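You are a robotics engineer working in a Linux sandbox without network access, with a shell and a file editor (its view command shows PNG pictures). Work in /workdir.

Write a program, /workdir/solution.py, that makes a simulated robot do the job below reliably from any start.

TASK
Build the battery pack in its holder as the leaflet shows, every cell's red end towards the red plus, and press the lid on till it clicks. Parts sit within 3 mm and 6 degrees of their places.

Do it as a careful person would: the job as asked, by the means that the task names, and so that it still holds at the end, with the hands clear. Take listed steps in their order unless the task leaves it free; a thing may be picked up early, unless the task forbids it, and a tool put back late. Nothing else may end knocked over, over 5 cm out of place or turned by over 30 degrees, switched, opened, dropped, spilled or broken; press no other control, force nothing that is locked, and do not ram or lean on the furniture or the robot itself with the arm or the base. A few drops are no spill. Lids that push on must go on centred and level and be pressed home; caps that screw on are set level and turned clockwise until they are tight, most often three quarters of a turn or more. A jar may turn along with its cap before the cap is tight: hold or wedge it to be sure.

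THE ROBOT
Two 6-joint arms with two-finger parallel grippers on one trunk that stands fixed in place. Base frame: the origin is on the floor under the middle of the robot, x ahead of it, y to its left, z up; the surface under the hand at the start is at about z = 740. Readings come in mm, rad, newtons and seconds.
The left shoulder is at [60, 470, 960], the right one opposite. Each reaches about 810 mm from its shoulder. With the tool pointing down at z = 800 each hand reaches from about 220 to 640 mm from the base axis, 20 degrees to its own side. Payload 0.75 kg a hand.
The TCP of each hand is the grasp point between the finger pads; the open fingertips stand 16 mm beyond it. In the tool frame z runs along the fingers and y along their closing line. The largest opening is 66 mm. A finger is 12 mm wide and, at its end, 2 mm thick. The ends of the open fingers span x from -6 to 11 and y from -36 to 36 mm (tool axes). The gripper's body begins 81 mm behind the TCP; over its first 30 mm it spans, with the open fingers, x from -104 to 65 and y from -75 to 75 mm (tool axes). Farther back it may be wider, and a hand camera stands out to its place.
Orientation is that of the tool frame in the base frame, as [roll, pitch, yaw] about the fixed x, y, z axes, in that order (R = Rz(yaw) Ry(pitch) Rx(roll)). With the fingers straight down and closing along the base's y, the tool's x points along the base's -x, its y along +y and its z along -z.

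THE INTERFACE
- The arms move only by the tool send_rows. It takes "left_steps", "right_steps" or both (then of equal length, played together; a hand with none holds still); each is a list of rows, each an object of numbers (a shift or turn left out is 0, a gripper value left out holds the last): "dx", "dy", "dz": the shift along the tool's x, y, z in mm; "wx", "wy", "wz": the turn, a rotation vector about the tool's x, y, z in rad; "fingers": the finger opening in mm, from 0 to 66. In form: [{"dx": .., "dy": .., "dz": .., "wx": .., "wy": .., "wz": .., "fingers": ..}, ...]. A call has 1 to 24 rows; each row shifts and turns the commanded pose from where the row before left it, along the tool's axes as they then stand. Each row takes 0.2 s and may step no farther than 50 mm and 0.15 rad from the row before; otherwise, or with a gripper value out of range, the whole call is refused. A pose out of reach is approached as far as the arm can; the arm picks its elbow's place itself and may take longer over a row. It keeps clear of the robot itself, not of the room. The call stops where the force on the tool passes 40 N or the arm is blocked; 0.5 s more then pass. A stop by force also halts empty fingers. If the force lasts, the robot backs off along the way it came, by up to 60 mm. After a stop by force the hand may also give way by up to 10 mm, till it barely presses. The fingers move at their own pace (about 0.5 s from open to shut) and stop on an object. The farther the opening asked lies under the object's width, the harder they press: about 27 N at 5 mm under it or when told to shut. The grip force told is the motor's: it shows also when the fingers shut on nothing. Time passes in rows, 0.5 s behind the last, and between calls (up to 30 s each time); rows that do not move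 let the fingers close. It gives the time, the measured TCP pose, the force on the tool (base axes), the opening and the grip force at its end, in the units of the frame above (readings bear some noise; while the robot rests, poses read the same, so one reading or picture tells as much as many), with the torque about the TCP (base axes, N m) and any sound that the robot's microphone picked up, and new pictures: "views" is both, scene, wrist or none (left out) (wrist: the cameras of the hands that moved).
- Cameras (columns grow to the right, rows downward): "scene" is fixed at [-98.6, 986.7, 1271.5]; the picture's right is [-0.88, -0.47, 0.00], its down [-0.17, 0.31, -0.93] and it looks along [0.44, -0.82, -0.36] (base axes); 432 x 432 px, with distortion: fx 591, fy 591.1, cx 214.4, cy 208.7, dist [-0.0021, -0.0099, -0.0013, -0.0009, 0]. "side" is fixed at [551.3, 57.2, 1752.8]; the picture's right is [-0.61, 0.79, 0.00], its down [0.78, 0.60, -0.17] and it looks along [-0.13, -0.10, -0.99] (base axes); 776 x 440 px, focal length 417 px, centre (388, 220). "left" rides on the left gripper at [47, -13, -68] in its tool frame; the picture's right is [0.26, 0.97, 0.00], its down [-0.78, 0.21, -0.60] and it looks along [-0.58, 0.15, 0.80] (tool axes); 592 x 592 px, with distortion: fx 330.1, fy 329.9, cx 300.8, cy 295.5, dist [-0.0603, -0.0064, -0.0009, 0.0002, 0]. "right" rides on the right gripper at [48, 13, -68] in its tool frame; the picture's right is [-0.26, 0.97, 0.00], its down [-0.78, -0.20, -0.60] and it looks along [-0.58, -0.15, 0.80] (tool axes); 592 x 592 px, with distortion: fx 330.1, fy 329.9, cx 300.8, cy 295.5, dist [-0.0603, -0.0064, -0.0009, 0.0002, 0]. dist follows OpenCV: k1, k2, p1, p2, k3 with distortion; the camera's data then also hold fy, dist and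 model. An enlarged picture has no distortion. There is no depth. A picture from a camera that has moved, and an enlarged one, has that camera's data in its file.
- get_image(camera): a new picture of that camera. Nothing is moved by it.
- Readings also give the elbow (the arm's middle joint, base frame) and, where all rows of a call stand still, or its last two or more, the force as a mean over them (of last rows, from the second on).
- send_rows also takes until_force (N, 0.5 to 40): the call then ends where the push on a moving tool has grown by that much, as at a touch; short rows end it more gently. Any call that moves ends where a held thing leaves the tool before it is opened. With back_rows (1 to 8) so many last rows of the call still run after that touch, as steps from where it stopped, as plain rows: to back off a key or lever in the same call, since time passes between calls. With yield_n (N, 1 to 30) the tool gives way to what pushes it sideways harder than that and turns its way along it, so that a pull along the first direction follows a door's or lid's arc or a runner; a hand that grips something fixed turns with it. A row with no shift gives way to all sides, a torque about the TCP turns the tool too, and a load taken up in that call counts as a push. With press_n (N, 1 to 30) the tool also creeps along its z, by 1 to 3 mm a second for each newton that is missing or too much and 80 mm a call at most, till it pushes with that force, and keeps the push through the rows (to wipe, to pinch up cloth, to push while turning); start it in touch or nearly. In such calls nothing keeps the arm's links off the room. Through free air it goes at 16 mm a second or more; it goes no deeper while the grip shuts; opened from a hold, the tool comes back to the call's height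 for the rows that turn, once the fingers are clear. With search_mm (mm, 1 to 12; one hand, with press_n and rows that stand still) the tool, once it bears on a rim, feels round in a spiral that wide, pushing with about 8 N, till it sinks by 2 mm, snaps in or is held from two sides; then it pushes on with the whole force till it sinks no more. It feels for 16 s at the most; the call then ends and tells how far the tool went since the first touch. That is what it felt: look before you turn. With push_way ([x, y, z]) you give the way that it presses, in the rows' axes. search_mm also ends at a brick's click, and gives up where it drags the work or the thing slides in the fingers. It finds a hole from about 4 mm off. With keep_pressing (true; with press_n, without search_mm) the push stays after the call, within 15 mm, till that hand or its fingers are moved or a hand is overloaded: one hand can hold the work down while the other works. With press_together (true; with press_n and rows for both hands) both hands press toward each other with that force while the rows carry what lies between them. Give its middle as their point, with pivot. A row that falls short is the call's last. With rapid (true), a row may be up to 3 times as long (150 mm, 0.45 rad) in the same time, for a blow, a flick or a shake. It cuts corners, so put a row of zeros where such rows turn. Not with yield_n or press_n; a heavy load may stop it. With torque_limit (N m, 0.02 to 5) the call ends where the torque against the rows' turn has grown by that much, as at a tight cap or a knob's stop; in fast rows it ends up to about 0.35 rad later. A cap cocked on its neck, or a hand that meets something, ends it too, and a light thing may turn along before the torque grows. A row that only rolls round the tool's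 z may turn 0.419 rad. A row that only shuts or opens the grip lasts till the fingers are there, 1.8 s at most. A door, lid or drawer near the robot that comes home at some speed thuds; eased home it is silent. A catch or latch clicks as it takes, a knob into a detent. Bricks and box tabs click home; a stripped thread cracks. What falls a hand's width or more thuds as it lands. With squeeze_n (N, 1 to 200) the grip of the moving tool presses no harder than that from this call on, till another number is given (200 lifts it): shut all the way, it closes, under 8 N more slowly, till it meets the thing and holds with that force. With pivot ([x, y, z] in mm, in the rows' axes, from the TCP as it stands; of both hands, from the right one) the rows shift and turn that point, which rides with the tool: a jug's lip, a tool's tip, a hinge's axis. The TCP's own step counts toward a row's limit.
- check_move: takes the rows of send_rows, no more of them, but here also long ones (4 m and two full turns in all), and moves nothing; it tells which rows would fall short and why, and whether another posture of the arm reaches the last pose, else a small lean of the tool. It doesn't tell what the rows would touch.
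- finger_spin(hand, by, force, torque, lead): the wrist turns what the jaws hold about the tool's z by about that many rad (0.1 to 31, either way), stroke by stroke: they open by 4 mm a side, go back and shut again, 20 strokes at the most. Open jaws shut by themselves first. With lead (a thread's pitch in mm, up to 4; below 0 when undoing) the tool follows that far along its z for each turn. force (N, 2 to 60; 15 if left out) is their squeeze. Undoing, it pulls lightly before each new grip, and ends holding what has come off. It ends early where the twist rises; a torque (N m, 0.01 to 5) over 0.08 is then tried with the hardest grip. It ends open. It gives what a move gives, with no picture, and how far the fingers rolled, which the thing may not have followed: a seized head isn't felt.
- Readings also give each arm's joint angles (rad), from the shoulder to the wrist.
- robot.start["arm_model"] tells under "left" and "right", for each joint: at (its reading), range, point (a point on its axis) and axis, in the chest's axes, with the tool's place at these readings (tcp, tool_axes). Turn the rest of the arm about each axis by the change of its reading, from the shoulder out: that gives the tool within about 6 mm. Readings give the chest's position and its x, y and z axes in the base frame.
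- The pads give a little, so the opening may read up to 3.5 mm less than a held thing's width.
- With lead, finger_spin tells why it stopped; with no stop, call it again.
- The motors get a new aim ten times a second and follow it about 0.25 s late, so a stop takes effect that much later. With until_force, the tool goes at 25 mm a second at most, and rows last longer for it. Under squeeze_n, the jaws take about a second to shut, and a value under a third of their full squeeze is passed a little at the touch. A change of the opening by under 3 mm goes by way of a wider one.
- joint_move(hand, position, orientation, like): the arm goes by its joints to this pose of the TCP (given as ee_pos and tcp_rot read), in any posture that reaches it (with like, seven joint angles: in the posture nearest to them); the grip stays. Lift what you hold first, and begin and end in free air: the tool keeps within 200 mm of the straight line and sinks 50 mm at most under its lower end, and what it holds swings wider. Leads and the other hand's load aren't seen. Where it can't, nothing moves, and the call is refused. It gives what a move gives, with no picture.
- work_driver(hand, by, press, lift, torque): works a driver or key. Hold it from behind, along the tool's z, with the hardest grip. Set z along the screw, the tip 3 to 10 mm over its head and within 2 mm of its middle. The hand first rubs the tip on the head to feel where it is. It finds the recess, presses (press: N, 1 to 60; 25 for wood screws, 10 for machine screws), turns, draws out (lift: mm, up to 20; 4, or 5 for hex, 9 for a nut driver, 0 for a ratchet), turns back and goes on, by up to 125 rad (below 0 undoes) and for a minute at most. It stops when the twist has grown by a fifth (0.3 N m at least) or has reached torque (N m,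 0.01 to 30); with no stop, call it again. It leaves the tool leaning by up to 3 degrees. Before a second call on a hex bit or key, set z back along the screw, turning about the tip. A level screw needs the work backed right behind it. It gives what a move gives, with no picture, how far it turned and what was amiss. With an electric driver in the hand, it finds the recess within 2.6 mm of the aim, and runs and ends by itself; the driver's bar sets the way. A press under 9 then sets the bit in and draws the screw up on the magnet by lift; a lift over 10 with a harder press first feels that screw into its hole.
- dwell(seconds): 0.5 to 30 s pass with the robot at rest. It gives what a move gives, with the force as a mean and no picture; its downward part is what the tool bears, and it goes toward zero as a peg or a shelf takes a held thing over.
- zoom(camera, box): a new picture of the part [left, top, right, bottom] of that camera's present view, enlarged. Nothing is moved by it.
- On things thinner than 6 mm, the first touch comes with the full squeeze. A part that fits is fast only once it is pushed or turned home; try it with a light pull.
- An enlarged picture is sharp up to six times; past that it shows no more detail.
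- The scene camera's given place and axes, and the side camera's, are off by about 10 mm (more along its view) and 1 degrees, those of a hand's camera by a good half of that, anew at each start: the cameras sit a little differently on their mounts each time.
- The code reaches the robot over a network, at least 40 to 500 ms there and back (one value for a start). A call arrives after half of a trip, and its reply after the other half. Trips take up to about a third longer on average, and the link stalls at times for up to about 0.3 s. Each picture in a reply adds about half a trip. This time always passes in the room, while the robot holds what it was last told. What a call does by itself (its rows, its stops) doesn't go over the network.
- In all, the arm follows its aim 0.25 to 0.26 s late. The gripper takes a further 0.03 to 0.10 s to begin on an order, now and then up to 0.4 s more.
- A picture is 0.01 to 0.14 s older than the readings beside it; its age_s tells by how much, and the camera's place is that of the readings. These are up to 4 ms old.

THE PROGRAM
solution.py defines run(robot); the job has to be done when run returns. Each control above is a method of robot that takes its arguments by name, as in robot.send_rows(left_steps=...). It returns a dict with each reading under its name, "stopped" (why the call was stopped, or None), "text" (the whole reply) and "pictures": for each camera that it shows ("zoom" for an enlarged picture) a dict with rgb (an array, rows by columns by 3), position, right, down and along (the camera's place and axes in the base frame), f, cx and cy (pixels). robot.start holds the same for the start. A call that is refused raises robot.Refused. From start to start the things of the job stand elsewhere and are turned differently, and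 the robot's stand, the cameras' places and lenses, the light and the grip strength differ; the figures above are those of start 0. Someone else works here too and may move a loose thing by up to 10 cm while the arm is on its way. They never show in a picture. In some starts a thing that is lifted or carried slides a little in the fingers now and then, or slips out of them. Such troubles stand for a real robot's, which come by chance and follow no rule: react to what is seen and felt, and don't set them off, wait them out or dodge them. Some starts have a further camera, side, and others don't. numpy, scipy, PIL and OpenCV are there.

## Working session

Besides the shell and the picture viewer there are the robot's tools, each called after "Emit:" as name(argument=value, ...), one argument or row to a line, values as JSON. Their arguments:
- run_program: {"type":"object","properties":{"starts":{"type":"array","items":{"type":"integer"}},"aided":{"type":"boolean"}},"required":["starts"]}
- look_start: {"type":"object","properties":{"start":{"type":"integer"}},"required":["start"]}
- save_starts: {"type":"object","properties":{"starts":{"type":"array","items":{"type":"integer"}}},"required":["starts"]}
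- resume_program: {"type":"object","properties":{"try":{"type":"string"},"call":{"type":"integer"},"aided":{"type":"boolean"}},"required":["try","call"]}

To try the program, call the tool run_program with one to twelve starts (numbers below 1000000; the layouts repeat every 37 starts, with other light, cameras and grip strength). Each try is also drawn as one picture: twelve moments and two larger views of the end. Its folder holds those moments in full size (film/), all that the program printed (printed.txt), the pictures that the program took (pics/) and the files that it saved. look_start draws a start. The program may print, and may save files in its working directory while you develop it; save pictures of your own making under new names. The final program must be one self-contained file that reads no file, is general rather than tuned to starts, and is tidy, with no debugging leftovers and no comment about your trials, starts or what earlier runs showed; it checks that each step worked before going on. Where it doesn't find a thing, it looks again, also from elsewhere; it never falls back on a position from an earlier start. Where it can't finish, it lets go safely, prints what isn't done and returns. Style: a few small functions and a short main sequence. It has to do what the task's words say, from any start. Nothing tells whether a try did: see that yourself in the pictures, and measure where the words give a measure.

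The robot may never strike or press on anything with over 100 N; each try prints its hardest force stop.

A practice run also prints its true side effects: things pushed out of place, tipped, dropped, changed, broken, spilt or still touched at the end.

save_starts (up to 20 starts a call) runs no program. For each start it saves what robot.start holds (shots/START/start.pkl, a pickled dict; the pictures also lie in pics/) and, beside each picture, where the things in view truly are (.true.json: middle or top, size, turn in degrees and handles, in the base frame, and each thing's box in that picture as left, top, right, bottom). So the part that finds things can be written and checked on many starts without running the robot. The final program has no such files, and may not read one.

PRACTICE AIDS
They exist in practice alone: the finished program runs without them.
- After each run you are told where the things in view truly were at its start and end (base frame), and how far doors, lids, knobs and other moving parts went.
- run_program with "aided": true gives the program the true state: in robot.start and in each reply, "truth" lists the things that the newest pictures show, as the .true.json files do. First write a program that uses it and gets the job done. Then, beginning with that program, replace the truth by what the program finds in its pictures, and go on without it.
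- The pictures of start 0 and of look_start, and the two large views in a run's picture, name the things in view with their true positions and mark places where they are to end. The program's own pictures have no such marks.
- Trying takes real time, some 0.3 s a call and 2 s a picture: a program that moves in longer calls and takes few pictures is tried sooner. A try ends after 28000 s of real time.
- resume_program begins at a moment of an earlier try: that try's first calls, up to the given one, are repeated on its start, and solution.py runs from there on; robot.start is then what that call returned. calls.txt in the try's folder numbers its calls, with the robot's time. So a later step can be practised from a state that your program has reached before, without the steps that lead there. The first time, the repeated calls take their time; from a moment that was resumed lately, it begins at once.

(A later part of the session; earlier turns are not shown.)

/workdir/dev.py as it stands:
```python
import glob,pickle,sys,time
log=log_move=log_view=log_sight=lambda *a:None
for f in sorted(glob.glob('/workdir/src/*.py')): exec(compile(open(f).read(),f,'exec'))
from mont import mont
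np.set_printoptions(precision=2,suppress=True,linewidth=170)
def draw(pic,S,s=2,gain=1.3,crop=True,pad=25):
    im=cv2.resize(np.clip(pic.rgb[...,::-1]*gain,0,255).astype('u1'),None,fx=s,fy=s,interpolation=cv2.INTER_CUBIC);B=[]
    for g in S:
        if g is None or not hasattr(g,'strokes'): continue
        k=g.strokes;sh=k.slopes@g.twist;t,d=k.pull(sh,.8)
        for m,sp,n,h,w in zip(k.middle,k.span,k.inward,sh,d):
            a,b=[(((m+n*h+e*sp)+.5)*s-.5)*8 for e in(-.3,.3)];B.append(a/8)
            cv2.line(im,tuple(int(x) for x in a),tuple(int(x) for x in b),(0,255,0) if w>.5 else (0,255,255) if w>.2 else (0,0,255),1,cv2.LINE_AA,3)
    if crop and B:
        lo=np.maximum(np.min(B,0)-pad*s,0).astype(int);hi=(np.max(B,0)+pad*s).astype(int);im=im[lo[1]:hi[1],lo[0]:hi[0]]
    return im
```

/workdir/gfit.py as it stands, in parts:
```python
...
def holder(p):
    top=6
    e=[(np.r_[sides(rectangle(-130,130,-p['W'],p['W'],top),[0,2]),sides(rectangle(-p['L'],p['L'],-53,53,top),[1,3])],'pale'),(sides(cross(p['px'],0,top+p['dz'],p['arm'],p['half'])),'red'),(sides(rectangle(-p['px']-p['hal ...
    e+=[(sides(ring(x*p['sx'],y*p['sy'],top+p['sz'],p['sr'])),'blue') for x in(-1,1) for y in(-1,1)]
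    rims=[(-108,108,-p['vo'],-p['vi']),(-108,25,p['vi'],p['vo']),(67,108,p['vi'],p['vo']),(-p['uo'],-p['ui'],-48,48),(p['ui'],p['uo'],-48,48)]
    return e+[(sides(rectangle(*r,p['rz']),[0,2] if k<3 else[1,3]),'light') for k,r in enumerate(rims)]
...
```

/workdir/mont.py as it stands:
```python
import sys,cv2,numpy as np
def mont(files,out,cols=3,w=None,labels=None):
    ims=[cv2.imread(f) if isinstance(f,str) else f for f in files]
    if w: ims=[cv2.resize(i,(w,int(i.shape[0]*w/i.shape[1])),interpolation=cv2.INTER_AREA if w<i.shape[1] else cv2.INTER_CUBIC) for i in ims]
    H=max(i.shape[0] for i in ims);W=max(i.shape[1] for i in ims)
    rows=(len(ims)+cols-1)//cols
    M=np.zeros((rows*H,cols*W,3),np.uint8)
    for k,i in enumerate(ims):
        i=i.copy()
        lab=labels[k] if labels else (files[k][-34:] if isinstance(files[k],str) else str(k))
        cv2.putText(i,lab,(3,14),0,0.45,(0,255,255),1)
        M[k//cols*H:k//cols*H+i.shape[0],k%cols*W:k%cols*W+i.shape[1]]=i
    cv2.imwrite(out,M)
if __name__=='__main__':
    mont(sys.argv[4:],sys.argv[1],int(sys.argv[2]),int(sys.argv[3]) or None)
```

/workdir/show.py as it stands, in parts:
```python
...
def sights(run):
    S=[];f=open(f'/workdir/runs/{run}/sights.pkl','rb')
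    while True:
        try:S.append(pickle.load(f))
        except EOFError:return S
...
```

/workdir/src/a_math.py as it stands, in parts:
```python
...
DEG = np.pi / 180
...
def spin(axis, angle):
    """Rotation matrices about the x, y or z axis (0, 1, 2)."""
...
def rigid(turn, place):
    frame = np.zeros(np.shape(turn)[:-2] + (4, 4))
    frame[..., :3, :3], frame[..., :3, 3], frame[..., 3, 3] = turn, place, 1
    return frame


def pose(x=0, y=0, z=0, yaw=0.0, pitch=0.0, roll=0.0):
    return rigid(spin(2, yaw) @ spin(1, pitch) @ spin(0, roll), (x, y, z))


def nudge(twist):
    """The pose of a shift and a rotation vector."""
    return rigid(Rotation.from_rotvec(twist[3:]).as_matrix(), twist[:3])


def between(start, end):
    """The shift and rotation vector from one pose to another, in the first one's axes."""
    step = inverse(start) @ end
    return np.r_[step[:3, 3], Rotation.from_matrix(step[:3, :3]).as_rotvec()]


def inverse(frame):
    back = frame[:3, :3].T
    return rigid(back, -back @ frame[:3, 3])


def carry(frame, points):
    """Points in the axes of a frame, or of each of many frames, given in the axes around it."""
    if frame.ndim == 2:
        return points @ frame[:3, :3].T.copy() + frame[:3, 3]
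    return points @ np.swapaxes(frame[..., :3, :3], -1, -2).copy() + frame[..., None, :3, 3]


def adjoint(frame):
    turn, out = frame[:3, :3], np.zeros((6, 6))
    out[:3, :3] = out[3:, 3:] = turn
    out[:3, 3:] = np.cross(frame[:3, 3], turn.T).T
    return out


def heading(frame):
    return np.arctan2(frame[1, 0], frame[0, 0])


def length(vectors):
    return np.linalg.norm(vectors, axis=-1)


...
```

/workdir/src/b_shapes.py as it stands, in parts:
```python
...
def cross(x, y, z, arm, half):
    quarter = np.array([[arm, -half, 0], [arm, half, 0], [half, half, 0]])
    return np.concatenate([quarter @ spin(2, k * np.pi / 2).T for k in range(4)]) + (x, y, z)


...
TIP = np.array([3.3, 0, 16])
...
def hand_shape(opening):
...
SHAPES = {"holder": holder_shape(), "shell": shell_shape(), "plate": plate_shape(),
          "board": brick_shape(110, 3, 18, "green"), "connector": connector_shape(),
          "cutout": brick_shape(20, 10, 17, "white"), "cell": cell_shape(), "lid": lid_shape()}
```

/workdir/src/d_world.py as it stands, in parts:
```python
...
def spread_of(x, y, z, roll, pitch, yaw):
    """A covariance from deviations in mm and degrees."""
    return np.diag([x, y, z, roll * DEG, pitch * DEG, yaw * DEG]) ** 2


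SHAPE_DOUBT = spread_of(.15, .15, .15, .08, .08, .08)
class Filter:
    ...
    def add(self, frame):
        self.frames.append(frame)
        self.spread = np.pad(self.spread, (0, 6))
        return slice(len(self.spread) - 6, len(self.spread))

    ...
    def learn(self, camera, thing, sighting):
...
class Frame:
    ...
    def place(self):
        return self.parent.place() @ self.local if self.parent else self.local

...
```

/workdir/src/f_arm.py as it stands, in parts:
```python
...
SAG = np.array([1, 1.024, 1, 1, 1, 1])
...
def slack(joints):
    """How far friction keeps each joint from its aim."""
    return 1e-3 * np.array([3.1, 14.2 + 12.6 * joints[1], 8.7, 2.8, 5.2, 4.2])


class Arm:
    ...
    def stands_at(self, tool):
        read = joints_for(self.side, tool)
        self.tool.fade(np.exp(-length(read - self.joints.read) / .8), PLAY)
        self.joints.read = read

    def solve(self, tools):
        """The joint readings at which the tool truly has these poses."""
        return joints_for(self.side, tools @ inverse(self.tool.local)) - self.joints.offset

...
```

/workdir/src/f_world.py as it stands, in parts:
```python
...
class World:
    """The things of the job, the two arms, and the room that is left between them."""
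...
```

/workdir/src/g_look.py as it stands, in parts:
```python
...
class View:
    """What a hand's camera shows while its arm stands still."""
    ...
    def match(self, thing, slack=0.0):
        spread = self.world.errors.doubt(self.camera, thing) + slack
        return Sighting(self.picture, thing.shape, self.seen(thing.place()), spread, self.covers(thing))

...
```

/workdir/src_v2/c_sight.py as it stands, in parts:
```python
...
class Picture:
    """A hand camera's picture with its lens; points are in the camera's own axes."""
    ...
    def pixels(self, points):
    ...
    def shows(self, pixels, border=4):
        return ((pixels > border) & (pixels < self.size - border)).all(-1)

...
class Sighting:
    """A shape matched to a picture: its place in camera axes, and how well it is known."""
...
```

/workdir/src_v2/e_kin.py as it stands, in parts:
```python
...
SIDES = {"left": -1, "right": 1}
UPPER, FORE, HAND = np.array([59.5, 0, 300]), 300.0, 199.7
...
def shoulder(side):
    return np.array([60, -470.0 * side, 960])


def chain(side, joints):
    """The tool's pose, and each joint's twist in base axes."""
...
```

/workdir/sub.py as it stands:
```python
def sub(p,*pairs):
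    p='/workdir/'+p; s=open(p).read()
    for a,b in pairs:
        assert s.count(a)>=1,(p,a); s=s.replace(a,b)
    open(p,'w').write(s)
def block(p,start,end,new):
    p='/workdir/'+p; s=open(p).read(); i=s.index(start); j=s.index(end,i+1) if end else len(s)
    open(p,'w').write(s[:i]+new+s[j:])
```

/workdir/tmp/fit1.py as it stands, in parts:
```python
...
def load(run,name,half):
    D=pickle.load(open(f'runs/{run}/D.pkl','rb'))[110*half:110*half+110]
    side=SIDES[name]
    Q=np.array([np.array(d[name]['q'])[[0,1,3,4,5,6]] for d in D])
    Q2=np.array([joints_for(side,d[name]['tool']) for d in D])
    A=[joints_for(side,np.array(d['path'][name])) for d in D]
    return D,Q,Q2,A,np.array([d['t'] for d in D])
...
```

```bash
cd /workdir && cp -r src src_v3
cat > replay.py <<'E'
# offline access to recorded views
import os; os.environ['OMP_NUM_THREADS']=os.environ['OPENBLAS_NUM_THREADS']='1'
from dev import *
import show,re,dev
class Rec:
    def __init__(s,run):
        s.run=run; s.views={}; s.S=show.sights(run)
        for l in open(f'/workdir/runs/{run}/log.txt'):
            m=re.match(r'\[(\d+)\] view (\w+) .* open ([\d.]+)',l)
            if m: s.views[int(m[1])]=(m[2],float(m[3]))
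        s.start=pickle.load(open(f"/workdir/shots/{int(run.split('start')[1])%37}/start.pkl",'rb'))
    def data(s,n):
        d=pickle.load(open(f'/workdir/runs/{s.run}/v{n}.pkl','rb')); d['rgb']=cv2.imread(f'/workdir/runs/{s.run}/v{n}.png')[...,::-1].copy(); return d
    def get_image(s,camera): return {'pictures':{camera:s.data(s.n)}}
    def view(s,w,n):
        name,op=s.views[n]; arm=w.arms[name=='right']; s.n=n; arm.opening=op; arm.tool.shape=hand_shape(round(op,1)); return View(arm)
    def kinds(s,n): return [(g['kind'],g['ok']) for g in s.S if g['n']==n]
E
python - <<'E'
from replay import *
for run in ['020_start0','020_start20']:
    r=Rec(run); print(run,[(n,v[0][0],[k[:2] for k,o in r.kinds(n)][:2]) for n,v in r.views.items() if n<60])
E
ls runs | tr '\n' ' '; for r in runs/01[5-9]*; do echo $r $(ls $r/v*.pkl 2>/dev/null | wc -l); done
```

```text
020_start0 [(3, 'l', ['ho']), (5, 'l', []), (7, 'l', []), (10, 'l', ['ho']), (14, 'l', ['ho']), (16, 'l', ['ho']), (19, 'l', ['ho']), (23, 'l', ['ho']), (25, 'l', ['ho']), (29, 'r', ['ho']), (31, 'r', []), (33, 'r', []), (35, 'r', ['ho']), (38, 'r', ['ho']), (42, 'r', ['ho']), (45, 'r', ['ho']), (48, 'r', ['ho']), (50, 'r', ['ho']), (52, 'r', ['sh', 'sh']), (56, 'l', ['li', 'li']), (58, 'l', ['li', 'li'])]
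020_start20 [(3, 'l', ['ho']), (5, 'l', []), (7, 'l', []), (9, 'l', ['ho']), (11, 'l', ['ho']), (13, 'l', ['ho']), (17, 'l', ['ho']), (21, 'l', ['ho']), (25, 'l', ['ho']), (28, 'l', ['ho']), (31, 'l', ['ho']), (36, 'r', ['ho']), (38, 'r', []), (40, 'r', []), (43, 'r', ['ho']), (47, 'r', ['ho']), (50, 'r', ['ho']), (54, 'r', ['ho']), (56, 'r', ['ho']), (59, 'r', ['ho'])]
002_start1 004_start1 005_start1 006_start30 007_start0 008_start10 008_start19 008_start21 009_start10 010_start10 011_start21 012_start0 012_start18 012_start33 012_start6 013_start11 013_start18 013_start33 013_start6 014_start0 014_start33 015_start0 016_start0 017_start0 018_start0 018_start11 018_start33 018_start6 019_start0 019_start4 020_start0 020_start1 020_start11 020_start20 020_start28 020_start33 020_start4 020_start6 runs/015_start0 0
runs/016_start0 0
runs/017_start0 0
runs/018_start0 87
runs/018_start11 245
runs/018_start33 126
runs/018_start6 83
runs/019_start0 0
runs/019_start4 0
```

```bash
cd /workdir && cat > c1.py <<'E'
# independent holder sightings for every recorded view
from replay import *
import copy
out={}
for run in sys.argv[1:]:
    r=Rec(run); w=World(r); rec=[]; fing={}
    for n,(name,op) in r.views.items():
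        G=[g for g in r.S if g['n']==n and g['kind']=='holder' and g['args'] is not None and len(g['lines'])>60]
        if not r.kinds(n) and n<60: fing.setdefault(name,[]).append(n)
        if not G or len(rec)>60: continue
        g=G[0]; v=r.view(w,n); covers=[(SHAPES.get(k) or v.arm.tool.shape,p.astype(float),m) for k,p,m in g['args'][2]]
        best=None
        for sp in (spread_of(1,1,1,.2,.2,.2),spread_of(4,4,4,.7,.7,.7),spread_of(8,8,8,1.5,1.5,1.5)):
            s=Sighting(v.picture,SHAPES['holder'],g['place'],sp,covers)
            if best is None or s.support>best.support+.01: best=s
        if best.support>.45 and best.amount>60:
            del best.strokes; rec.append((n,name,v.arm.joints.read,best.__dict__))
    F=[]
    for name,ns in fing.items():
        arm=w.arms[name=='right']; pics=[]
        for n in ns[:2]: v=r.view(w,n); pics.append((v.picture,arm.tool.shape))
        spread = adjoint(arm.mount) @ spread_of(2, 2, 3, .4, .4, .4) @ adjoint(arm.mount).T; fits=[]
        for shift in itertools.product(range(-9, 10, 6), range(-9, 10, 6), range(-14, 15, 7)):
            first = Sighting(*pics[1], inverse(arm.mount @ pose(*shift)), spread, [])
            fits.append((first, Sighting(*pics[0], first.place, spread / 50, [])))
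        for s in max(fits, key=lambda pair: pair[0].support + pair[1].support): del s.strokes; F.append((name,s.__dict__))
    cal=min(g['n'] for g in r.S if g['kind']=='shell')
    pickle.dump((rec,F,cal),open(f'tmp/c_{run}.pkl','wb')); print(run,len(rec),cal,flush=True)
E
(python c1.py 020_start0 020_start1 020_start4 020_start6 018_start11 018_start33 > tmp/a.txt 2>&1 &  python c1.py 020_start11 020_start20 020_start28 020_start33 018_start0 018_start6; wait; cat tmp/a.txt)
```

```text
020_start11 37 60
020_start20 15 61
020_start28 61 61
020_start33 55 57
018_start0 36 54
018_start6 25 53
020_start0 61 52
020_start1 17 62
020_start4 32 50
020_start6 49 52
018_start11 21 61
018_start33 27 57
```

```bash
cd /workdir && cat > c2.py <<'E'
from replay import *
import types,copy
from scipy.linalg import expm
def S(d): return types.SimpleNamespace(**d)
def at(arm,read): arm.stands_at(chain(arm.side,read)[0])
def feed(w,rec,F):
    for name,s in F: a=w.arms[name=='right']; w.errors.learn(a.camera,a.tool,S(s))
    for n,name,read,s in rec: a=w.arms[name=='right']; at(a,read); w.errors.learn(a.camera,w.holder,S(s))
def test(w,rec):
    E={'left':[],'right':[]}
    for n,name,read,s in rec:
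        a=w.arms[name=='right']; at(a,read); a.tool.local=np.eye(4)
        seen=a.camera.place()@s['place']; tip=carry(a.tool.place(),TIP)
        if length(tip[:2]-w.holder.place()[:2,3])<130 and tip[2]<815:
            E[name].append(carry(w.holder.place()@inverse(seen),tip)-tip)
    return E
for f in sorted(glob.glob('tmp/c_*.pkl')):
    run=f[6:-4]; rec,F,cal=pickle.load(open(f,'rb')); r=Rec(run); A=[x for x in rec if x[0]<cal]; B=[x for x in rec if x[0]>=cal]
    w=World(r); P0=w.errors.spread.copy(); line=run[2:].ljust(10)
    for k in range(3):
        w.errors.spread=P0.copy()
        for a in w.arms: a.tool.local=np.eye(4)
        feed(w,A,F); E=test(w,B)
        if k!=1:
            line+=' || '+' '.join(n[0]+str(len(e))+' '+(str(np.mean(e,0).round(1))+'sd%.1f'%length(np.std(e,0)) if e else '') for n,e in E.items())
    print(line, w.holder.place()[:2,3].round(1))
E
python c2.py
```

```text
8_start0   || l12 [ 0.3  0.8 -0.5]sd0.6 r9 [-0.4 -0.2 -0.3]sd1.3 || l12 [ 0.3  0.8 -0.5]sd0.5 r9 [-0.3 -0.2 -0.3]sd1.2 [510.3  -4.6]
8_start11  || l4 [-0.8  0.4 -0.5]sd0.4 r1 [ 0.6  0.2 -1.3]sd0.0 || l4 [-0.7  0.4 -0.4]sd0.4 r1 [ 0.6  0.1 -1.3]sd0.0 [454.7 -65.1]
8_start33  || l3 [ 0.6 -0.4  0.1]sd0.2 r8 [ 0.3  0.5 -0.1]sd0.4 || l3 [ 0.4 -0.3  0.1]sd0.2 r8 [ 0.4  0.6 -0.1]sd0.3 [555.3 -60.6]
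8_start6   || l10 [-0.4  0.9 -1. ]sd0.6 r0  || l10 [-0.3  0.8 -1. ]sd0.6 r0  [504.5  45.6]
0_start0   || l35 [ 0.3  1.7 -1.8]sd1.5 r11 [-1.7  0.3 -0.1]sd1.0 || l35 [ 0.3  1.7 -1.7]sd1.5 r11 [-1.7  0.3 -0.1]sd1.0 [509.6  -4.3]
0_start1   || l0  r0  || l0  r0  [555.  44.]
0_start11  || l11 [ 0.1  0.6 -1.2]sd0.8 r11 [ 0.4 -1.  -0.6]sd0.6 || l11 [ 0.   0.7 -1.1]sd0.8 r11 [ 0.4 -1.  -0.6]sd0.6 [454.1 -65.3]
0_start20  || l0  r0  || l0  r0  [ 194.5 -220.2]
0_start28  || l0  r0  || l3 [  72.6 -103.   -42.9]sd2.1 r0  [ 238.3 -276.4]
0_start33  || l3 [ 0.6 -0.4  0.1]sd0.2 r35 [ 0.2  0.1 -0.3]sd0.5 || l3 [ 0.5 -0.4  0.1]sd0.2 r35 [ 0.3  0.2 -0.2]sd0.5 [555.6 -60.5]
0_start4   || l14 [-0.   0.5 -0.7]sd0.7 r4 [-1.   0.3  0.1]sd0.3 || l14 [-0.1  0.6 -0.7]sd0.6 r4 [-0.9  0.3  0.1]sd0.3 [559.   87.4]
0_start6   || l29 [-0.5  0.5 -1.3]sd0.8 r5 [-0.7  0.7  0.2]sd0.2 || l29 [-0.7  0.5 -1.2]sd0.8 r5 [-0.6  0.8  0.3]sd0.2 [504.8  46.1]
```

```bash
cd /workdir && python - <<'E'
from sub import sub
sub('c2.py',("A=[x for x in rec if x[0]<cal]","bad={g['n'] for g in r.S if g['kind']=='holder' and not g['ok'] and g['n']<12 and run!='020_start1'}|({3} if run in('020_start20','020_start28') else set()); A=[x for x in rec if x[0]<cal and x[0] not in bad]"))
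E
cat >> c2.py <<'E'
    if run in('020_start0','020_start20','020_start1'):
        for n,name,read,s in rec[:24]:
            a=w.arms[name=='right']; at(a,read); a.tool.local=np.eye(4); seen=a.camera.place()@s['place']; tip=carry(a.tool.place(),TIP)
            print('   ',n,name[0],'%.2f/%d'%(s['support'],s['amount']),(carry(w.holder.place()@inverse(seen),tip)-tip).round(1),(between(w.holder.place(),seen)/[1,1,1,DEG,DEG,DEG]).round(1))
E
python c2.py | grep -A26 -E "0_start(0|20|28) " | cut -c1-170
```

```text
0_start0   || l35 [ 0.3  1.7 -1.8]sd1.5 r11 [-1.7  0.3 -0.1]sd1.0 || l35 [ 0.3  1.7 -1.7]sd1.5 r11 [-1.7  0.3 -0.1]sd1.0 [509.6  -4.3]
    3 l 0.76/172 [-0.4  0.  -0.1] [-0.1  0.1 -0.  -0.1  0.  -0. ]
    10 l 0.76/185 [-0.3 -0.1  0.1] [ 0.1 -0.  -0.2 -0.1 -0.  -0. ]
    14 l 0.77/207 [-0.3 -0.5  0.2] [-0.2 -0.2 -0.2 -0.2 -0.1 -0. ]
    16 l 0.74/224 [ 0.2  0.1 -0.1] [ 0.2 -0.1  0.3  0.  -0.1  0.1]
    19 l 0.69/186 [0.4 0.6 0.4] [ 0.4 -0.3 -0.4  0.   0.   0.1]
    23 l 0.68/174 [-0.2 -0.1 -0.7] [-0.2  0.   0.5 -0.1  0.1 -0.1]
    25 l 0.75/205 [-0.3 -0.2 -0.3] [ 0.   0.1  0.4 -0.1 -0.1  0. ]
    29 r 0.74/179 [ 1.9 -1.6 -0.1] [-1.3 -0.6  0.1  0.3 -0.1 -0.1]
    35 r 0.75/170 [ 1.8 -1.1  0.7] [-0.5 -0.5 -0.6  0.3 -0.1 -0.1]
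    38 r 0.74/208 [-0.4 -0.5  0.3] [-0.5  0.6 -0.2  0.1 -0.   0.1]
    42 r 0.73/220 [ 0.5 -0.2 -0.6] [ 0.2  0.1  0.4  0.2 -0.2 -0.1]
    45 r 0.64/180 [-0.7  1.  -0. ] [0.3 0.4 0.2 0.  0.1 0.3]
    48 r 0.72/189 [ 0.8 -0.5 -0.3] [-0.4 -0.3  0.3  0.2 -0.1 -0.2]
    50 r 0.71/151 [-0.2  1.3  0.6] [ 1.2  0.6 -0.5  0.2  0.  -0. ]
    164 r 0.58/208 [ 1.1 -1.1 -0.1] [-0.8 -0.8  0.2  0.3 -0.3 -0. ]
    180 l 0.74/78 [ 1.2  1.5 -0.8] [ 1.4 -1.5  0.2 -0.2  0.1 -0. ]
    182 l 0.70/127 [ 0.8  1.1 -0.4] [ 1.2 -0.9  0.7 -0.1 -0.2 -0. ]
    184 l 0.72/110 [ 0.7  1.  -0.9] [ 1.1 -0.9  1.1 -0.1 -0.1 -0. ]
    196 l 0.67/99 [ 0.5  1.1 -0.7] [ 1.3 -0.5  1.   0.1 -0.2 -0.1]
    205 l 0.69/115 [ 0.4  1.2 -0.7] [ 1.3 -0.7  0.9 -0.4 -0.1  0. ]
    215 l 0.67/110 [ 0.5  1.  -0.6] [ 1.1 -0.6  0.8 -0.  -0.1 -0. ]
    224 l 0.69/112 [ 0.6  1.  -0.7] [ 1.1 -0.7  0.9 -0.1 -0.1 -0. ]
    234 l 0.68/116 [ 0.7  1.1 -0.7] [ 1.1 -0.8  0.8 -0.1 -0.1 -0. ]
    246 l 0.70/111 [ 0.5  1.2 -0.7] [ 1.3 -0.7  0.8 -0.4 -0.1  0. ]
0_start1   || l0  r0  || l0  r0  [555.  44.]
    3 l 0.64/161 [-0.6 -0.6  0.4] [ 0.1  0.7 -0.4  0.  -0.2 -0.1]
--
0_start20  || l0  r0  || l0  r0  [ 506.6 -105.3]
    3 l 0.52/124 [ -0.1 -23.4  -0.5] [-23.6  -1.6   0.1  -0.5   0.    0. ]
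    11 l 0.71/173 [2.3 0.9 0.1] [ 0.3 -1.3 -0.2  0.2  0.1  0.1]
    13 l 0.73/205 [ 0.6  0.5 -0.1] [-0.1 -0.5 -0.1  0.   0.2  0.1]
    17 l 0.73/212 [ 0.3  1.  -0.3] [0.7 0.3 0.4 0.2 0.1 0.1]
    21 l 0.67/238 [ 0.6 -0.1 -0.1] [-0.6 -0.  -0.1  0.2  0.2  0.2]
    25 l 0.63/185 [-0.5  0.5  0.2] [-0.2  0.9 -0.3  0.1  0.2  0.1]
    28 l 0.70/210 [ 0.1 -0.  -0.6] [-0.4  0.3  0.4  0.1  0.2  0.2]
    31 l 0.64/214 [-0.3  0.8 -0. ] [ 0.3  0.1 -0.2 -0.1  0.2  0.1]
    36 r 0.71/183 [2.3 1.6 0.8] [ 0.8 -0.8 -0.4  0.3  0.2 -0. ]
    43 r 0.73/207 [-0.6 -0.1 -0. ] [-0.7  0.8  0.   0.   0.2  0.1]
    47 r 0.72/182 [0.4 0.4 0.3] [ 0.1 -0.8 -0.4 -0.2  0.1 -0. ]
    50 r 0.64/233 [-1.2 -0.5 -0.2] [ 0.2  0.9 -0.2 -0.2 -0.2 -0.1]
    54 r 0.67/209 [ 0.9 -0.6  0.4] [ 0.5  0.3 -0.4  0.3 -0.3 -0.3]
    56 r 0.71/219 [ 1.1 -0.2 -0.9] [ 0.  -0.6  0.9  0.2 -0.1 -0.1]
    59 r 0.71/228 [-0.5 -1.   0.1] [-0.7  0.8 -0.1  0.1 -0.1 -0. ]
0_start28  || l9 [-0.4  0.4 -1.1]sd0.9 r36 [-0.5 -0.7 -1.7]sd0.9 || l9 [-0.5  0.7 -1. ]sd0.8 r36 [-0.5 -0.6 -1.6]sd0.9 [450.6 -66.3]
0_start33  || l3 [ 0.6 -0.4  0.1]sd0.2 r35 [ 0.2  0.1 -0.3]sd0.5 || l3 [ 0.5 -0.4  0.1]sd0.2 r35 [ 0.3  0.2 -0.2]sd0.5 [555.6 -60.5]
0_start4   || l14 [-0.   0.5 -0.7]sd0.7 r4 [-1.   0.3  0.1]sd0.3 || l14 [-0.1  0.6 -0.7]sd0.6 r4 [-0.9  0.3  0.1]sd0.3 [559.   87.4]
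0_start6   || l29 [-0.5  0.5 -1.3]sd0.8 r5 [-0.7  0.7  0.2]sd0.2 || l29 [-0.7  0.5 -1.2]sd0.8 r5 [-0.6  0.8  0.3]sd0.2 [504.8  46.1]
```

```bash
cd /workdir && cat > c3.py <<'E'
from replay import *
from scipy.optimize import least_squares
def moves(run):
    M=[];f=open(f'runs/{run}/moves.pkl','rb')
    while True:
        try:M.append(pickle.load(f))
        except EOFError:return M
def fk(side,q,geo):
    T=pose(*shoulder(side)); links=(0*UPPER,UPPER,(0,0,FORE),0*UPPER,0*UPPER,(0,0,HAND))
    for k,(a,ax,l) in enumerate(zip(q,(2,1,1,2,1,2),links)):
        if geo is not None and geo[k].any(): T=T@nudge(geo[k])
        T=T@rigid(spin(ax,(side if ax==2 else 1)*a),(0,0,0))@pose(*l)
    return T
def grav(side,q):
    T,J=chain(side,q); p=T[:3,3]-120*T[:3,2]; f=np.array([0,0,-1.]); t=np.r_[f,np.cross(p,f)]@J
    el=shoulder(side)+spin(2,side*q[0])@spin(1,q[1])@UPPER; t2=np.r_[f,np.cross(el,f)]@J; t2[2:]=0
    return (t+1.2*t2)/500
MODELS={'const':[], 'gain':['gain'],'grav':['grav'],'lag':['lag'],'base':['base'],'len':['len'],'axes':['axes'],'sin':['sin'],'gsign':['gsign']}
N={'gain':6,'grav':6,'lag':6,'base':5,'len':3,'axes':8,'sin':12,'gsign':6}; SD={'gain':.02,'grav':.02,'lag':.004,'base':1,'len':2,'axes':.01,'sin':.01,'gsign':.004}
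def fit(run,extra,show=False):
    rec,F,cal=pickle.load(open(f'tmp/c_{run}.pkl','rb')); r=Rec(run); w=World(r); M=moves(run)
    first=min(g['n'] for g in r.S if g['kind']=='holder' and g['ok'])
    rec=[x for x in rec if x[0]>=first and x[3]['support']>.52 and x[3]['amount']>95]
    keep=[]
    for x in rec:
        if all(y[1]!=x[1] or length(y[2]-x[2])>.08 for y in keep): keep.append(x)
    D=[]
    for n,name,read,s in keep:
        m=[m for m in M if m['n']<=n and m['arm']==name][-1]; soften=np.linalg.inv(np.eye(6)+s['firmness']@SHAPE_DOUBT); I=soften@s['firmness']; I=(I+I.T)/2
        D.append((int(name=='right'),read,s['place']@nudge(np.linalg.solve(s['firmness']+1e-6*np.eye(6),s['drive'])),np.linalg.cholesky(I+1e-9*np.eye(6)).T,np.tanh((m['aim']*SAG-read)/slack(read)),grav(SIDES[name],read),n))
    ne=sum(N[e] for e in extra); H0=[g['camera']@g['place'] for g in r.S if g['kind']=='holder' and g['ok']][-1]; H0=pose(*H0[:2,3],740,heading(H0))
    def res(x,detail=False):
        H=H0@nudge(np.r_[x[0],x[1],x[2]*.3,0,0,x[3]*.01]); R=[[x[2]]]; P=x[4:].reshape(2,-1); R.append(P.ravel()); out=[]
        C=[a.mount@nudge(p[6:12]*(4,4,7,.007,.007,.007)) for a,p in zip(w.arms,P)]
        for name,s in F:
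            k=int(name=='right'); soften=np.linalg.inv(np.eye(6)+s['firmness']@SHAPE_DOUBT); I=soften@s['firmness']
            R.append(np.linalg.cholesky((I+I.T)/2+1e-9*np.eye(6)).T@between(s['place'],inverse(C[k])))
        for k,read,place,L,lag,g,n in D:
            p=P[k]; q=read+.04*p[:6]; i=12; geo=np.zeros((6,6))
            for e in extra:
                v=p[i:i+N[e]]*SD[e]; i+=N[e]
                if e=='gain': q=q+v*(read-(.5,.5,1.3,0,1.3,0))
                if e=='grav': q=q+v*g
                if e=='gsign': q=q+v*np.tanh(30*g)
                if e=='lag': q=q+v*lag
                if e=='sin': q=q+v[:6]*np.sin(read)+v[6:]*np.cos(read)
                if e=='base': geo[0,:5]=v*(3,3,3,.01,.01)
                if e=='len': geo[2,2],geo[3,2],geo[5,0]=v
                if e=='axes': geo[1,3],geo[2,3],geo[2,5],geo[3,3],geo[4,3],geo[5,3]=v[:6]
            d=between(place,inverse(fk(w.arms[k].side,q,geo)@C[k])@H); R.append(L@d); out.append((k,n,L@d,d))
        return out if detail else np.concatenate(R)
    s=least_squares(res,np.zeros(4+2*(12+ne)),method='lm',max_nfev=12*(30+2*ne)); o=res(s.x,True)
    return [sum((d[2]**2).sum() for d in o if d[0]==k) for k in (0,1)],[sum(d[0]==k for d in o) for k in (0,1)],s.x[4:].reshape(2,-1),o
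if __name__=='__main__':
  for run in sys.argv[1:]:
    line=run
    for name,extra in MODELS.items():
        c,n,P,o=fit(run,extra); line+=f' {name} {c[0]:.0f},{c[1]:.0f}'
    print(line,n,flush=True)
E
(timeout 560 python c3.py 020_start0 020_start4 020_start6 > tmp/a.txt 2>&1 &  timeout 560 python c3.py 020_start11 020_start20 020_start28 020_start33; wait; cat tmp/a.txt)
```

```text
020_start11 const 97,96 gain 70,57 grav 80,71 lag 95,76 base 92,73 len 87,72 axes 78,78 sin 49,45 gsign 91,88 [11, 10]
020_start20 const 5201,96 gain 3403,30 grav 4496,44 lag 4233,79 base 4975,44 len 4683,44 axes 3342,248 sin 2868,26 gsign 5024,134 [8, 7]
020_start28 const 77,321 gain 58,272 grav 60,259 lag 67,282 base 55,138 len 83,298 axes 69,242 sin 57,216 gsign 65,288 [10, 19]
020_start33 const 25,123 gain 19,100 grav 23,112 lag 22,117 base 17,50 len 12,97 axes 27,98 sin 14,89 gsign 24,114 [9, 18]
020_start0 const 134,201 gain 111,175 grav 118,165 lag 118,169 base 110,106 len 111,167 axes 99,172 sin 105,149 gsign 130,177 [14, 11]
020_start4 const 99,69 gain 76,52 grav 81,61 lag 89,58 base 45,36 len 85,68 axes 84,56 sin 69,49 gsign 84,62 [11, 8]
020_start6 const 141,100 gain 99,78 grav 100,90 lag 136,90 base 107,57 len 130,89 axes 129,89 sin 75,72 gsign 130,82 [16, 9]
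```

```bash
cd /workdir && cat > c4.py <<'E'
from c3 import *
for s in (0,4,6,11,20,28,33):
    st=pickle.load(open(f'shots/{s}/start.pkl','rb')); print(s,{k:np.round(v,3).tolist() for k,v in st.items() if 'chest' in k}, np.round(st['arm_model']['left']['joints'][0]['point'],1) if 'joints' in st['arm_model']['left'] else st['arm_model']['left'].keys())
for run in ['020_start0','020_start4','020_start6','020_start11','020_start28','020_start33']:
    c,n,P,o=fit(run,['base']); print(run,np.round(c),(P[:,12:]*(3,3,3,10,10)).round(1).tolist(), (P[:,:6]*40).round().tolist())
E
timeout 570 python c4.py
```

```text
0 {'chest position': [0.0, 0.2, 960.1], 'chest axes': [[1.0, 0.0, 0.0], [0.0, 1.0, 0.0], [0.0, 0.0, 1.0]]} dict_keys(['at', 'range', 'point', 'axis', 'slides', 'tcp', 'tool_axes'])
4 {'chest position': [0.1, -0.1, 960.0], 'chest axes': [[1.0, 0.0, 0.0], [0.0, 1.0, 0.0], [0.0, 0.0, 1.0]]} dict_keys(['at', 'range', 'point', 'axis', 'slides', 'tcp', 'tool_axes'])
6 {'chest position': [0.0, 0.2, 960.0], 'chest axes': [[1.0, 0.0, 0.0], [0.0, 1.0, 0.0], [0.0, 0.0, 1.0]]} dict_keys(['at', 'range', 'point', 'axis', 'slides', 'tcp', 'tool_axes'])
11 {'chest position': [-0.1, -0.1, 960.1], 'chest axes': [[1.0, 0.0, 0.0], [0.0, 1.0, 0.0], [0.0, 0.0, 1.0]]} dict_keys(['at', 'range', 'point', 'axis', 'slides', 'tcp', 'tool_axes'])
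20 {'chest position': [-0.1, 0.0, 960.0], 'chest axes': [[1.0, 0.0, 0.0], [0.0, 1.0, 0.0], [0.0, 0.0, 1.0]]} dict_keys(['at', 'range', 'point', 'axis', 'slides', 'tcp', 'tool_axes'])
28 {'chest position': [0.1, -0.1, 959.9], 'chest axes': [[1.0, 0.0, 0.0], [0.0, 1.0, 0.0], [0.0, 0.0, 1.0]]} dict_keys(['at', 'range', 'point', 'axis', 'slides', 'tcp', 'tool_axes'])
33 {'chest position': [-0.1, -0.1, 959.9], 'chest axes': [[1.0, 0.0, 0.0], [0.0, 1.0, 0.0], [0.0, 0.0, 1.0]]} dict_keys(['at', 'range', 'point', 'axis', 'slides', 'tcp', 'tool_axes'])
020_start0 [110. 106.] [[-0.1, -1.0, 1.4, 2.3, -2.5], [0.1, 1.0, 1.0, -1.2, 16.9]] [[11.0, 4.0, -1.0, -52.0, -26.0, 28.0], [-11.0, -18.0, 0.0, 38.0, -20.0, -5.0]]
020_start4 [45. 36.] [[-0.1, 1.3, 0.6, 1.1, 12.6], [0.1, -1.3, -0.8, -0.2, 9.3]] [[8.0, -17.0, 4.0, -2.0, -39.0, 30.0], [-8.0, -9.0, -1.0, -1.0, 15.0, -22.0]]
020_start6 [107.  57.] [[0.1, 1.7, 1.5, 0.1, 7.0], [-0.1, -1.7, 1.3, -2.9, 9.6]] [[-16.0, -9.0, 4.0, 29.0, 14.0, -22.0], [2.0, -12.0, 4.0, 15.0, -15.0, 38.0]]
020_start11 [92. 73.] [[-0.3, 1.1, 1.2, 1.5, 0.2], [0.3, -1.1, 1.9, 2.5, -7.8]] [[25.0, 5.0, -3.0, -27.0, -43.0, 17.0], [-21.0, 9.0, 3.0, 20.0, 20.0, 30.0]]
020_start28 [ 55. 138.] [[-0.5, 2.0, 1.3, -1.3, 1.6], [0.5, -2.0, -0.4, 6.2, 8.6]] [[40.0, 10.0, -10.0, -54.0, -30.0, 6.0], [-45.0, -6.0, -4.0, 72.0, 64.0, -6.0]]
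020_start33 [17. 50.] [[-0.2, -1.2, 1.0, 4.1, 3.2], [0.2, 1.2, 0.9, -1.3, 12.1]] [[22.0, 1.0, -6.0, -56.0, -7.0, 11.0], [-11.0, -9.0, -6.0, 22.0, 16.0, -25.0]]
```

```bash
cd /workdir && python - <<'E'
from sub import sub
sub('c3.py',("    s=least_squares(","    if show: return res,D,ne,w\n    s=least_squares("),("rec=[x for x in rec if x[0]>=first and","rec=[x for x in rec if x[0]>=first+(run=='020_start20') and"))
E
cat > c5.py <<'E'
from c3 import *
ALL=['gain','grav','lag','base','len','axes','sin','gsign']
for run in sys.argv[1:]:
    c,n,P,o=fit(run,[]); res0,D,_,w=fit(run,[],True); s=least_squares(res0,np.r_[0,0,0,0,P.ravel()],method='lm')
    res,D,ne,w=fit(run,ALL,True); x=np.r_[s.x[:4],np.c_[s.x[4:].reshape(2,-1),np.zeros((2,ne))].ravel()]
    f=lambda x:np.array([d[3] for d in res(x,True)]); d0=f(x); J=np.stack([(f(x+1e-4*e)-d0)/1e-4 for e in np.eye(len(x))],-1)
    nf=1+len(x)-4; g=lambda x:res(x)[nf:nf+24]; g0=g(x); G=np.stack([(g(x+1e-4*e)-g0)/1e-4 for e in np.eye(len(x))],-1)
    T=[adjoint(w.arms[d[0]].mount@d[2]) for d in D]   # holder twist -> tool twist
    near=[length(carry(inverse(w.arms[d[0]].mount@d[2]),TIP))<150 for d in D]
    pickle.dump(dict(x=x,d0=d0,J=J,g0=g0,G=G,T=T,near=near,L=[d[3] for d in D],arm=[d[0] for d in D],n=[d[6] for d in D],read=[d[1] for d in D]),open(f'tmp/l_{run}.pkl','wb'))
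E
(timeout 560 python c5.py 020_start0 020_start4 020_start6 018_start0 018_start33 > tmp/a.txt 2>&1 &  timeout 560 python c5.py 020_start11 020_start20 020_start28 020_start33; wait; cat tmp/a.txt)
cat > c6.py <<'E'
from c3 import *
ALL=['gain','grav','lag','base','len','axes','sin','gsign']
R=[pickle.load(open(f,'rb')) for f in sorted(glob.glob('tmp/l_*.pkl'))]
def run(sc,play):
    E=[];first=[];ll=0
    for r in R:
        one=np.r_[np.ones(12),np.concatenate([np.full(N[e],1.)*sc.get(e,0) for e in ALL])]; sd=np.r_[100,100,1,100,one,one]+1e-6
        P=np.diag(sd**2); x=np.zeros(len(sd))
        def upd(H,z,Rm):
            nonlocal P,x
            S=H@P@H.T+Rm; K=P@H.T@np.linalg.inv(S); v=z-H@x; x=x+K@v; P=P-K@H@P; return v,S
        upd(r['G'],r['G']@r['x']-r['g0'],np.eye(24)); seen=set()
        for d,J,T,near,L,a in zip(r['d0'],r['J'],r['T'],r['near'],r['L'],r['arm']):
            Ti=np.linalg.inv(T); v,S=upd(J,J@r['x']-d,np.linalg.inv(L.T@L)+Ti@play@Ti.T)
            ll+=.5*(v@np.linalg.solve(S,v)+np.linalg.slogdet(S)[1])
            if near: (E if a in seen else first).append((T@v)[:3]); seen.add(a)
    return 'nll %.0f first %.2f later %.2f'%(ll,np.sqrt(np.mean(np.sum(np.array(first)**2,1))),np.sqrt(np.mean(np.sum(np.array(E)**2,1))))
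for p in ((.01,.01),(.2,.06),(.4,.12),(.3,.1),(.6,.12),(.6,.2)): print(p,run({},spread_of(*[p[0]]*3,*[p[1]]*3)))
for e in ALL:
    for s in (.5,1): print(e,s,run({e:s},spread_of(.2,.2,.2,.06,.06,.06)))
print(run({e:.5 for e in ALL},spread_of(.2,.2,.2,.06,.06,.06)))
E
python c6.py
```

```text
(0.01, 0.01) nll -2362 first 1.92 later 1.74
(0.2, 0.06) nll -2547 first 1.81 later 1.75
(0.4, 0.12) nll -2536 first 1.75 later 1.81
(0.3, 0.1) nll -2554 first 1.77 later 1.78
(0.6, 0.12) nll -2504 first 1.74 later 1.88
(0.6, 0.2) nll -2414 first 1.75 later 1.86
gain 0.5 nll -2452 first 1.94 later 1.74
gain 1 nll -2384 first 2.43 later 1.74
grav 0.5 nll -2567 first 1.87 later 1.74
grav 1 nll -2552 first 1.92 later 1.74
lag 0.5 nll -2499 first 1.90 later 1.81
lag 1 nll -2435 first 2.11 later 1.83
base 0.5 nll -2796 first 1.77 later 1.69
base 1 nll -2797 first 1.77 later 1.68
len 0.5 nll -2583 first 1.89 later 1.75
len 1 nll -2565 first 2.06 later 1.76
axes 0.5 nll -2521 first 1.90 later 1.73
axes 1 nll -2467 first 2.21 later 1.76
sin 0.5 nll -2515 first 1.86 later 1.74
sin 1 nll -2435 first 2.09 later 1.75
gsign 0.5 nll -2548 first 1.72 later 1.74
gsign 1 nll -2529 first 1.64 later 1.75
nll -2453 first 1.82 later 1.72
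```

```bash
cd /workdir && sed -i '/^for p in ((.01/,$d' c6.py && cat >> c6.py <<'E'
pl=spread_of(.2,.2,.2,.06,.06,.06)
for v in np.r_[np.eye(5),[[0,.5,.5,0,1],[.5,.5,.5,.3,1],[.5,.5,.5,.5,.5]]]: print(v,run({'base':v},pl))
b=np.array([.5,.5,.5,.3,1])
for p in ((.1,.03),(.15,.05),(.3,.1),(.4,.12)): print(p,run({'base':b},spread_of(*[p[0]]*3,*[p[1]]*3)))
for e in ALL:
    if e!='base': print(e,run({'base':b,e:.3},pl))
E
python c6.py
```

```text
[1. 0. 0. 0. 0.] nll -2547 first 1.81 later 1.75
[0. 1. 0. 0. 0.] nll -2630 first 1.54 later 1.74
[0. 0. 1. 0. 0.] nll -2547 first 1.84 later 1.75
[0. 0. 0. 1. 0.] nll -2689 first 2.00 later 1.70
[0. 0. 0. 0. 1.] nll -2780 first 1.86 later 1.69
[0.  0.5 0.5 0.  1. ] nll -2809 first 1.79 later 1.68
[0.5 0.5 0.5 0.3 1. ] nll -2807 first 1.80 later 1.68
[0.5 0.5 0.5 0.5 0.5] nll -2796 first 1.77 later 1.69
(0.1, 0.03) nll -2810 first 1.80 later 1.67
(0.15, 0.05) nll -2814 first 1.80 later 1.67
(0.3, 0.1) nll -2737 first 1.79 later 1.71
(0.4, 0.12) nll -2679 first 1.78 later 1.73
gain nll -2717 first 2.08 later 1.68
grav nll -2811 first 1.84 later 1.69
lag nll -2772 first 1.78 later 1.70
len nll -2838 first 1.82 later 1.67
axes nll -2758 first 1.80 later 1.64
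sin nll -2761 first 1.95 later 1.68
gsign nll -2809 first 1.84 later 1.67
```

```bash
cd /workdir && python - <<'E'
import glob,re
for d in sorted(glob.glob('runs/020_start*')):
    held=None;sh='';out=[];fresh=False
    for l in open(d+'/log.txt'):
        w=l.split()
        if len(w)<3: continue
        if w[1]=='grasp': held=w[2]; fresh=True
        if w[1] in('table','down','above','LOST'): held=None
        if w[1]=='shifted': sh=' '.join(w[2:]); continue
        if held and w[1] in('see','NOT') and w[2]==held:
            m=re.search(r'\((.*?)\)\s*\[(.*?)\]',l); z=float(m[1].split()[2]); v=[float(x) for x in m[2].split()]
            if z>(765 if held!='shell' else 755) and (sh or w[1]=='NOT'): out.append(f"{w[0]}{w[1][0]} {held[:4]} {w[3]} sh {sh[:4]} {[round(x,1) for x in (v[0],v[1],v[2],v[4])]}")
        sh=''
    print(d[5:]); print('   '+'\n   '.join(out[:12]))
E
```

```text
020_start0
   [180]s plat 0.74/13 sh 0.67 [1.7, -0.2, 0.6, 1.8]
   [182]s plat 0.90/13 sh 0.74 [2.2, -0.1, -0.4, 1.0]
   [279]s plat 0.92/17 sh 0.74 [3.0, -0.2, 0.1, 1.2]
   [307]s plat 0.92/16 sh 0.8  [3.0, -0.1, 0.8, -0.8]
   [435]s plat 0.88/11 sh 0.62 [-2.1, 0.0, -0.8, -0.3]
   [437]s plat 0.93/9 sh 0.85 [-1.6, 0.0, -0.6, -0.6]
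   [639]s boar 0.78/21 sh 0.71 [0.6, -0.1, 1.5, -0.4]
   [757]s boar 0.78/21 sh 0.73 [1.1, -0.2, 1.8, 0.2]
   [970]s boar 0.77/21 sh 0.72 [0.6, -0.2, 1.5, 0.1]
   [1311]s boar 0.79/21 sh 0.72 [0.7, -0.2, 1.8, -0.3]
020_start1
   [112]N shel 0.29/246 sh  [0.2, 1.1, 1.6, -0.8]
020_start11
   [146]s plat 0.84/18 sh 0.73 [-0.9, -0.1, -2.4, -4.6]
   [370]s boar 0.66/39 sh 0.58 [2.1, 0.2, 2.2, 6.2]
020_start20
   
020_start28
   [504]s cuto 0.95/4 sh 0.78 [-0.1, -0.0, 1.9, 7.3]
   [656]s cell 0.82/33 sh 0.52 [-0.4, 0.2, -2.4, -0.4]
   [684]s cell 0.85/35 sh 0.72 [-1.6, 0.2, 1.6, 1.1]
   [789]s cell 0.86/34 sh 0.67 [-1.5, 0.2, 1.7, 0.7]
   [945]s lid 0.58/59 sh 0.29 [-0.0, 0.1, -5.2, -0.1]
020_start33
   [248]s plat 0.92/10 sh 0.71 [2.7, 0.1, 0.3, 0.6]
   [306]s plat 0.92/11 sh 0.69 [1.2, 0.1, -0.1, 0.6]
   [308]s plat 0.94/11 sh 0.87 [-0.1, -0.0, -1.9, 1.5]
   [340]s boar 0.59/11 sh 0.45 [-3.5, -0.1, -0.2, 0.7]
   [421]s conn 0.92/10 sh 0.46 [-1.6, 0.4, 3.8, -0.1]
   [424]s conn 0.86/8 sh 0.67 [5.7, -0.1, 0.4, -6.7]
   [483]s cuto 0.95/5 sh 0.87 [-1.7, 0.1, 1.2, -0.3]
   [528]s cell 0.75/28 sh 0.7  [0.0, -0.1, 0.1, -0.4]
   [637]s cell 0.90/29 sh 0.82 [0.1, -0.2, -0.6, 6.4]
   [670]s cell 0.79/44 sh 0.43 [-0.3, -0.4, 3.5, -9.8]
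   [673]N cell 0.05/42 sh  [0.0, -0.0, 0.0, -0.0]
   [675]N cell 0.05/42 sh  [-0.0, -0.0, 0.0, -0.0]
020_start4
   [116]s plat 0.83/13 sh 0.65 [1.9, -0.1, -0.4, 1.2]
   [147]s plat 0.94/13 sh 0.71 [2.2, -0.0, -0.3, 0.5]
   [184]s plat 0.95/12 sh 0.77 [2.3, 0.0, 0.6, -1.2]
   [240]s plat 0.91/15 sh 0.79 [-0.6, 0.1, -1.5, 1.6]
020_start6
   [174]s plat 0.93/13 sh 0.73 [1.9, -0.0, 0.1, 0.1]
   [222]s plat 0.94/13 sh 0.78 [2.2, 0.1, 0.8, -1.4]
   [292]s plat 0.64/17 sh 0.58 [-1.5, 0.0, -1.6, 0.4]
```

```bash
cd /workdir && cat > z.py <<'E'
# z.py run n:kind ... : zoom on the ends of a part, found (green) and expected (magenta)
from replay import *
A=[];Lb=[];R=55;K=4
for a in sys.argv[1:]:
    if 'start' in a: r=Rec(a); continue
    n,kind=a.split(':'); n=min(r.views,key=lambda v:abs(v-int(n))); pic=Picture(r.data(n)); G=[g for g in r.S if g['n']==n and g['kind']==kind]
    g=min(G,key=lambda g:length(g['place'][:3,3]+g['tool'][:3,3]*-1)); sh=SHAPES[kind]
    for end in (-1,1):
        c=pic.pixels(carry(g['place'],sh.high*(end,0,1)))
        if not pic.shows(c): continue
        M=np.array([[K,0,K*(R-c[0])],[0,K,K*(R-c[1])]]); im=cv2.warpAffine(r.data(n)['rgb'][...,::-1].copy(),M,(2*R*K,2*R*K),flags=cv2.INTER_CUBIC)
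        for P,col in ((g['args'][0],(255,0,255)),(g['place'],(0,255,0))):
            px=(pic.pixels(carry(P,sh.corners))@M[:,:2].T+M[:,2])
            for i in range(8): cv2.circle(im,tuple(int(v) for v in px[i]),3 if i>3 else 1,col,-1)
        A.append(im);Lb.append(f'{r.run[4:]} {n} {end}')
mont(A,'tmp/m.png',4,None,Lb)
E
python z.py 020_start4 116:plate 147:plate 184:plate 020_start6 174:plate 020_start0 279:plate 435:plate && echo ok
```

```text
ok
```

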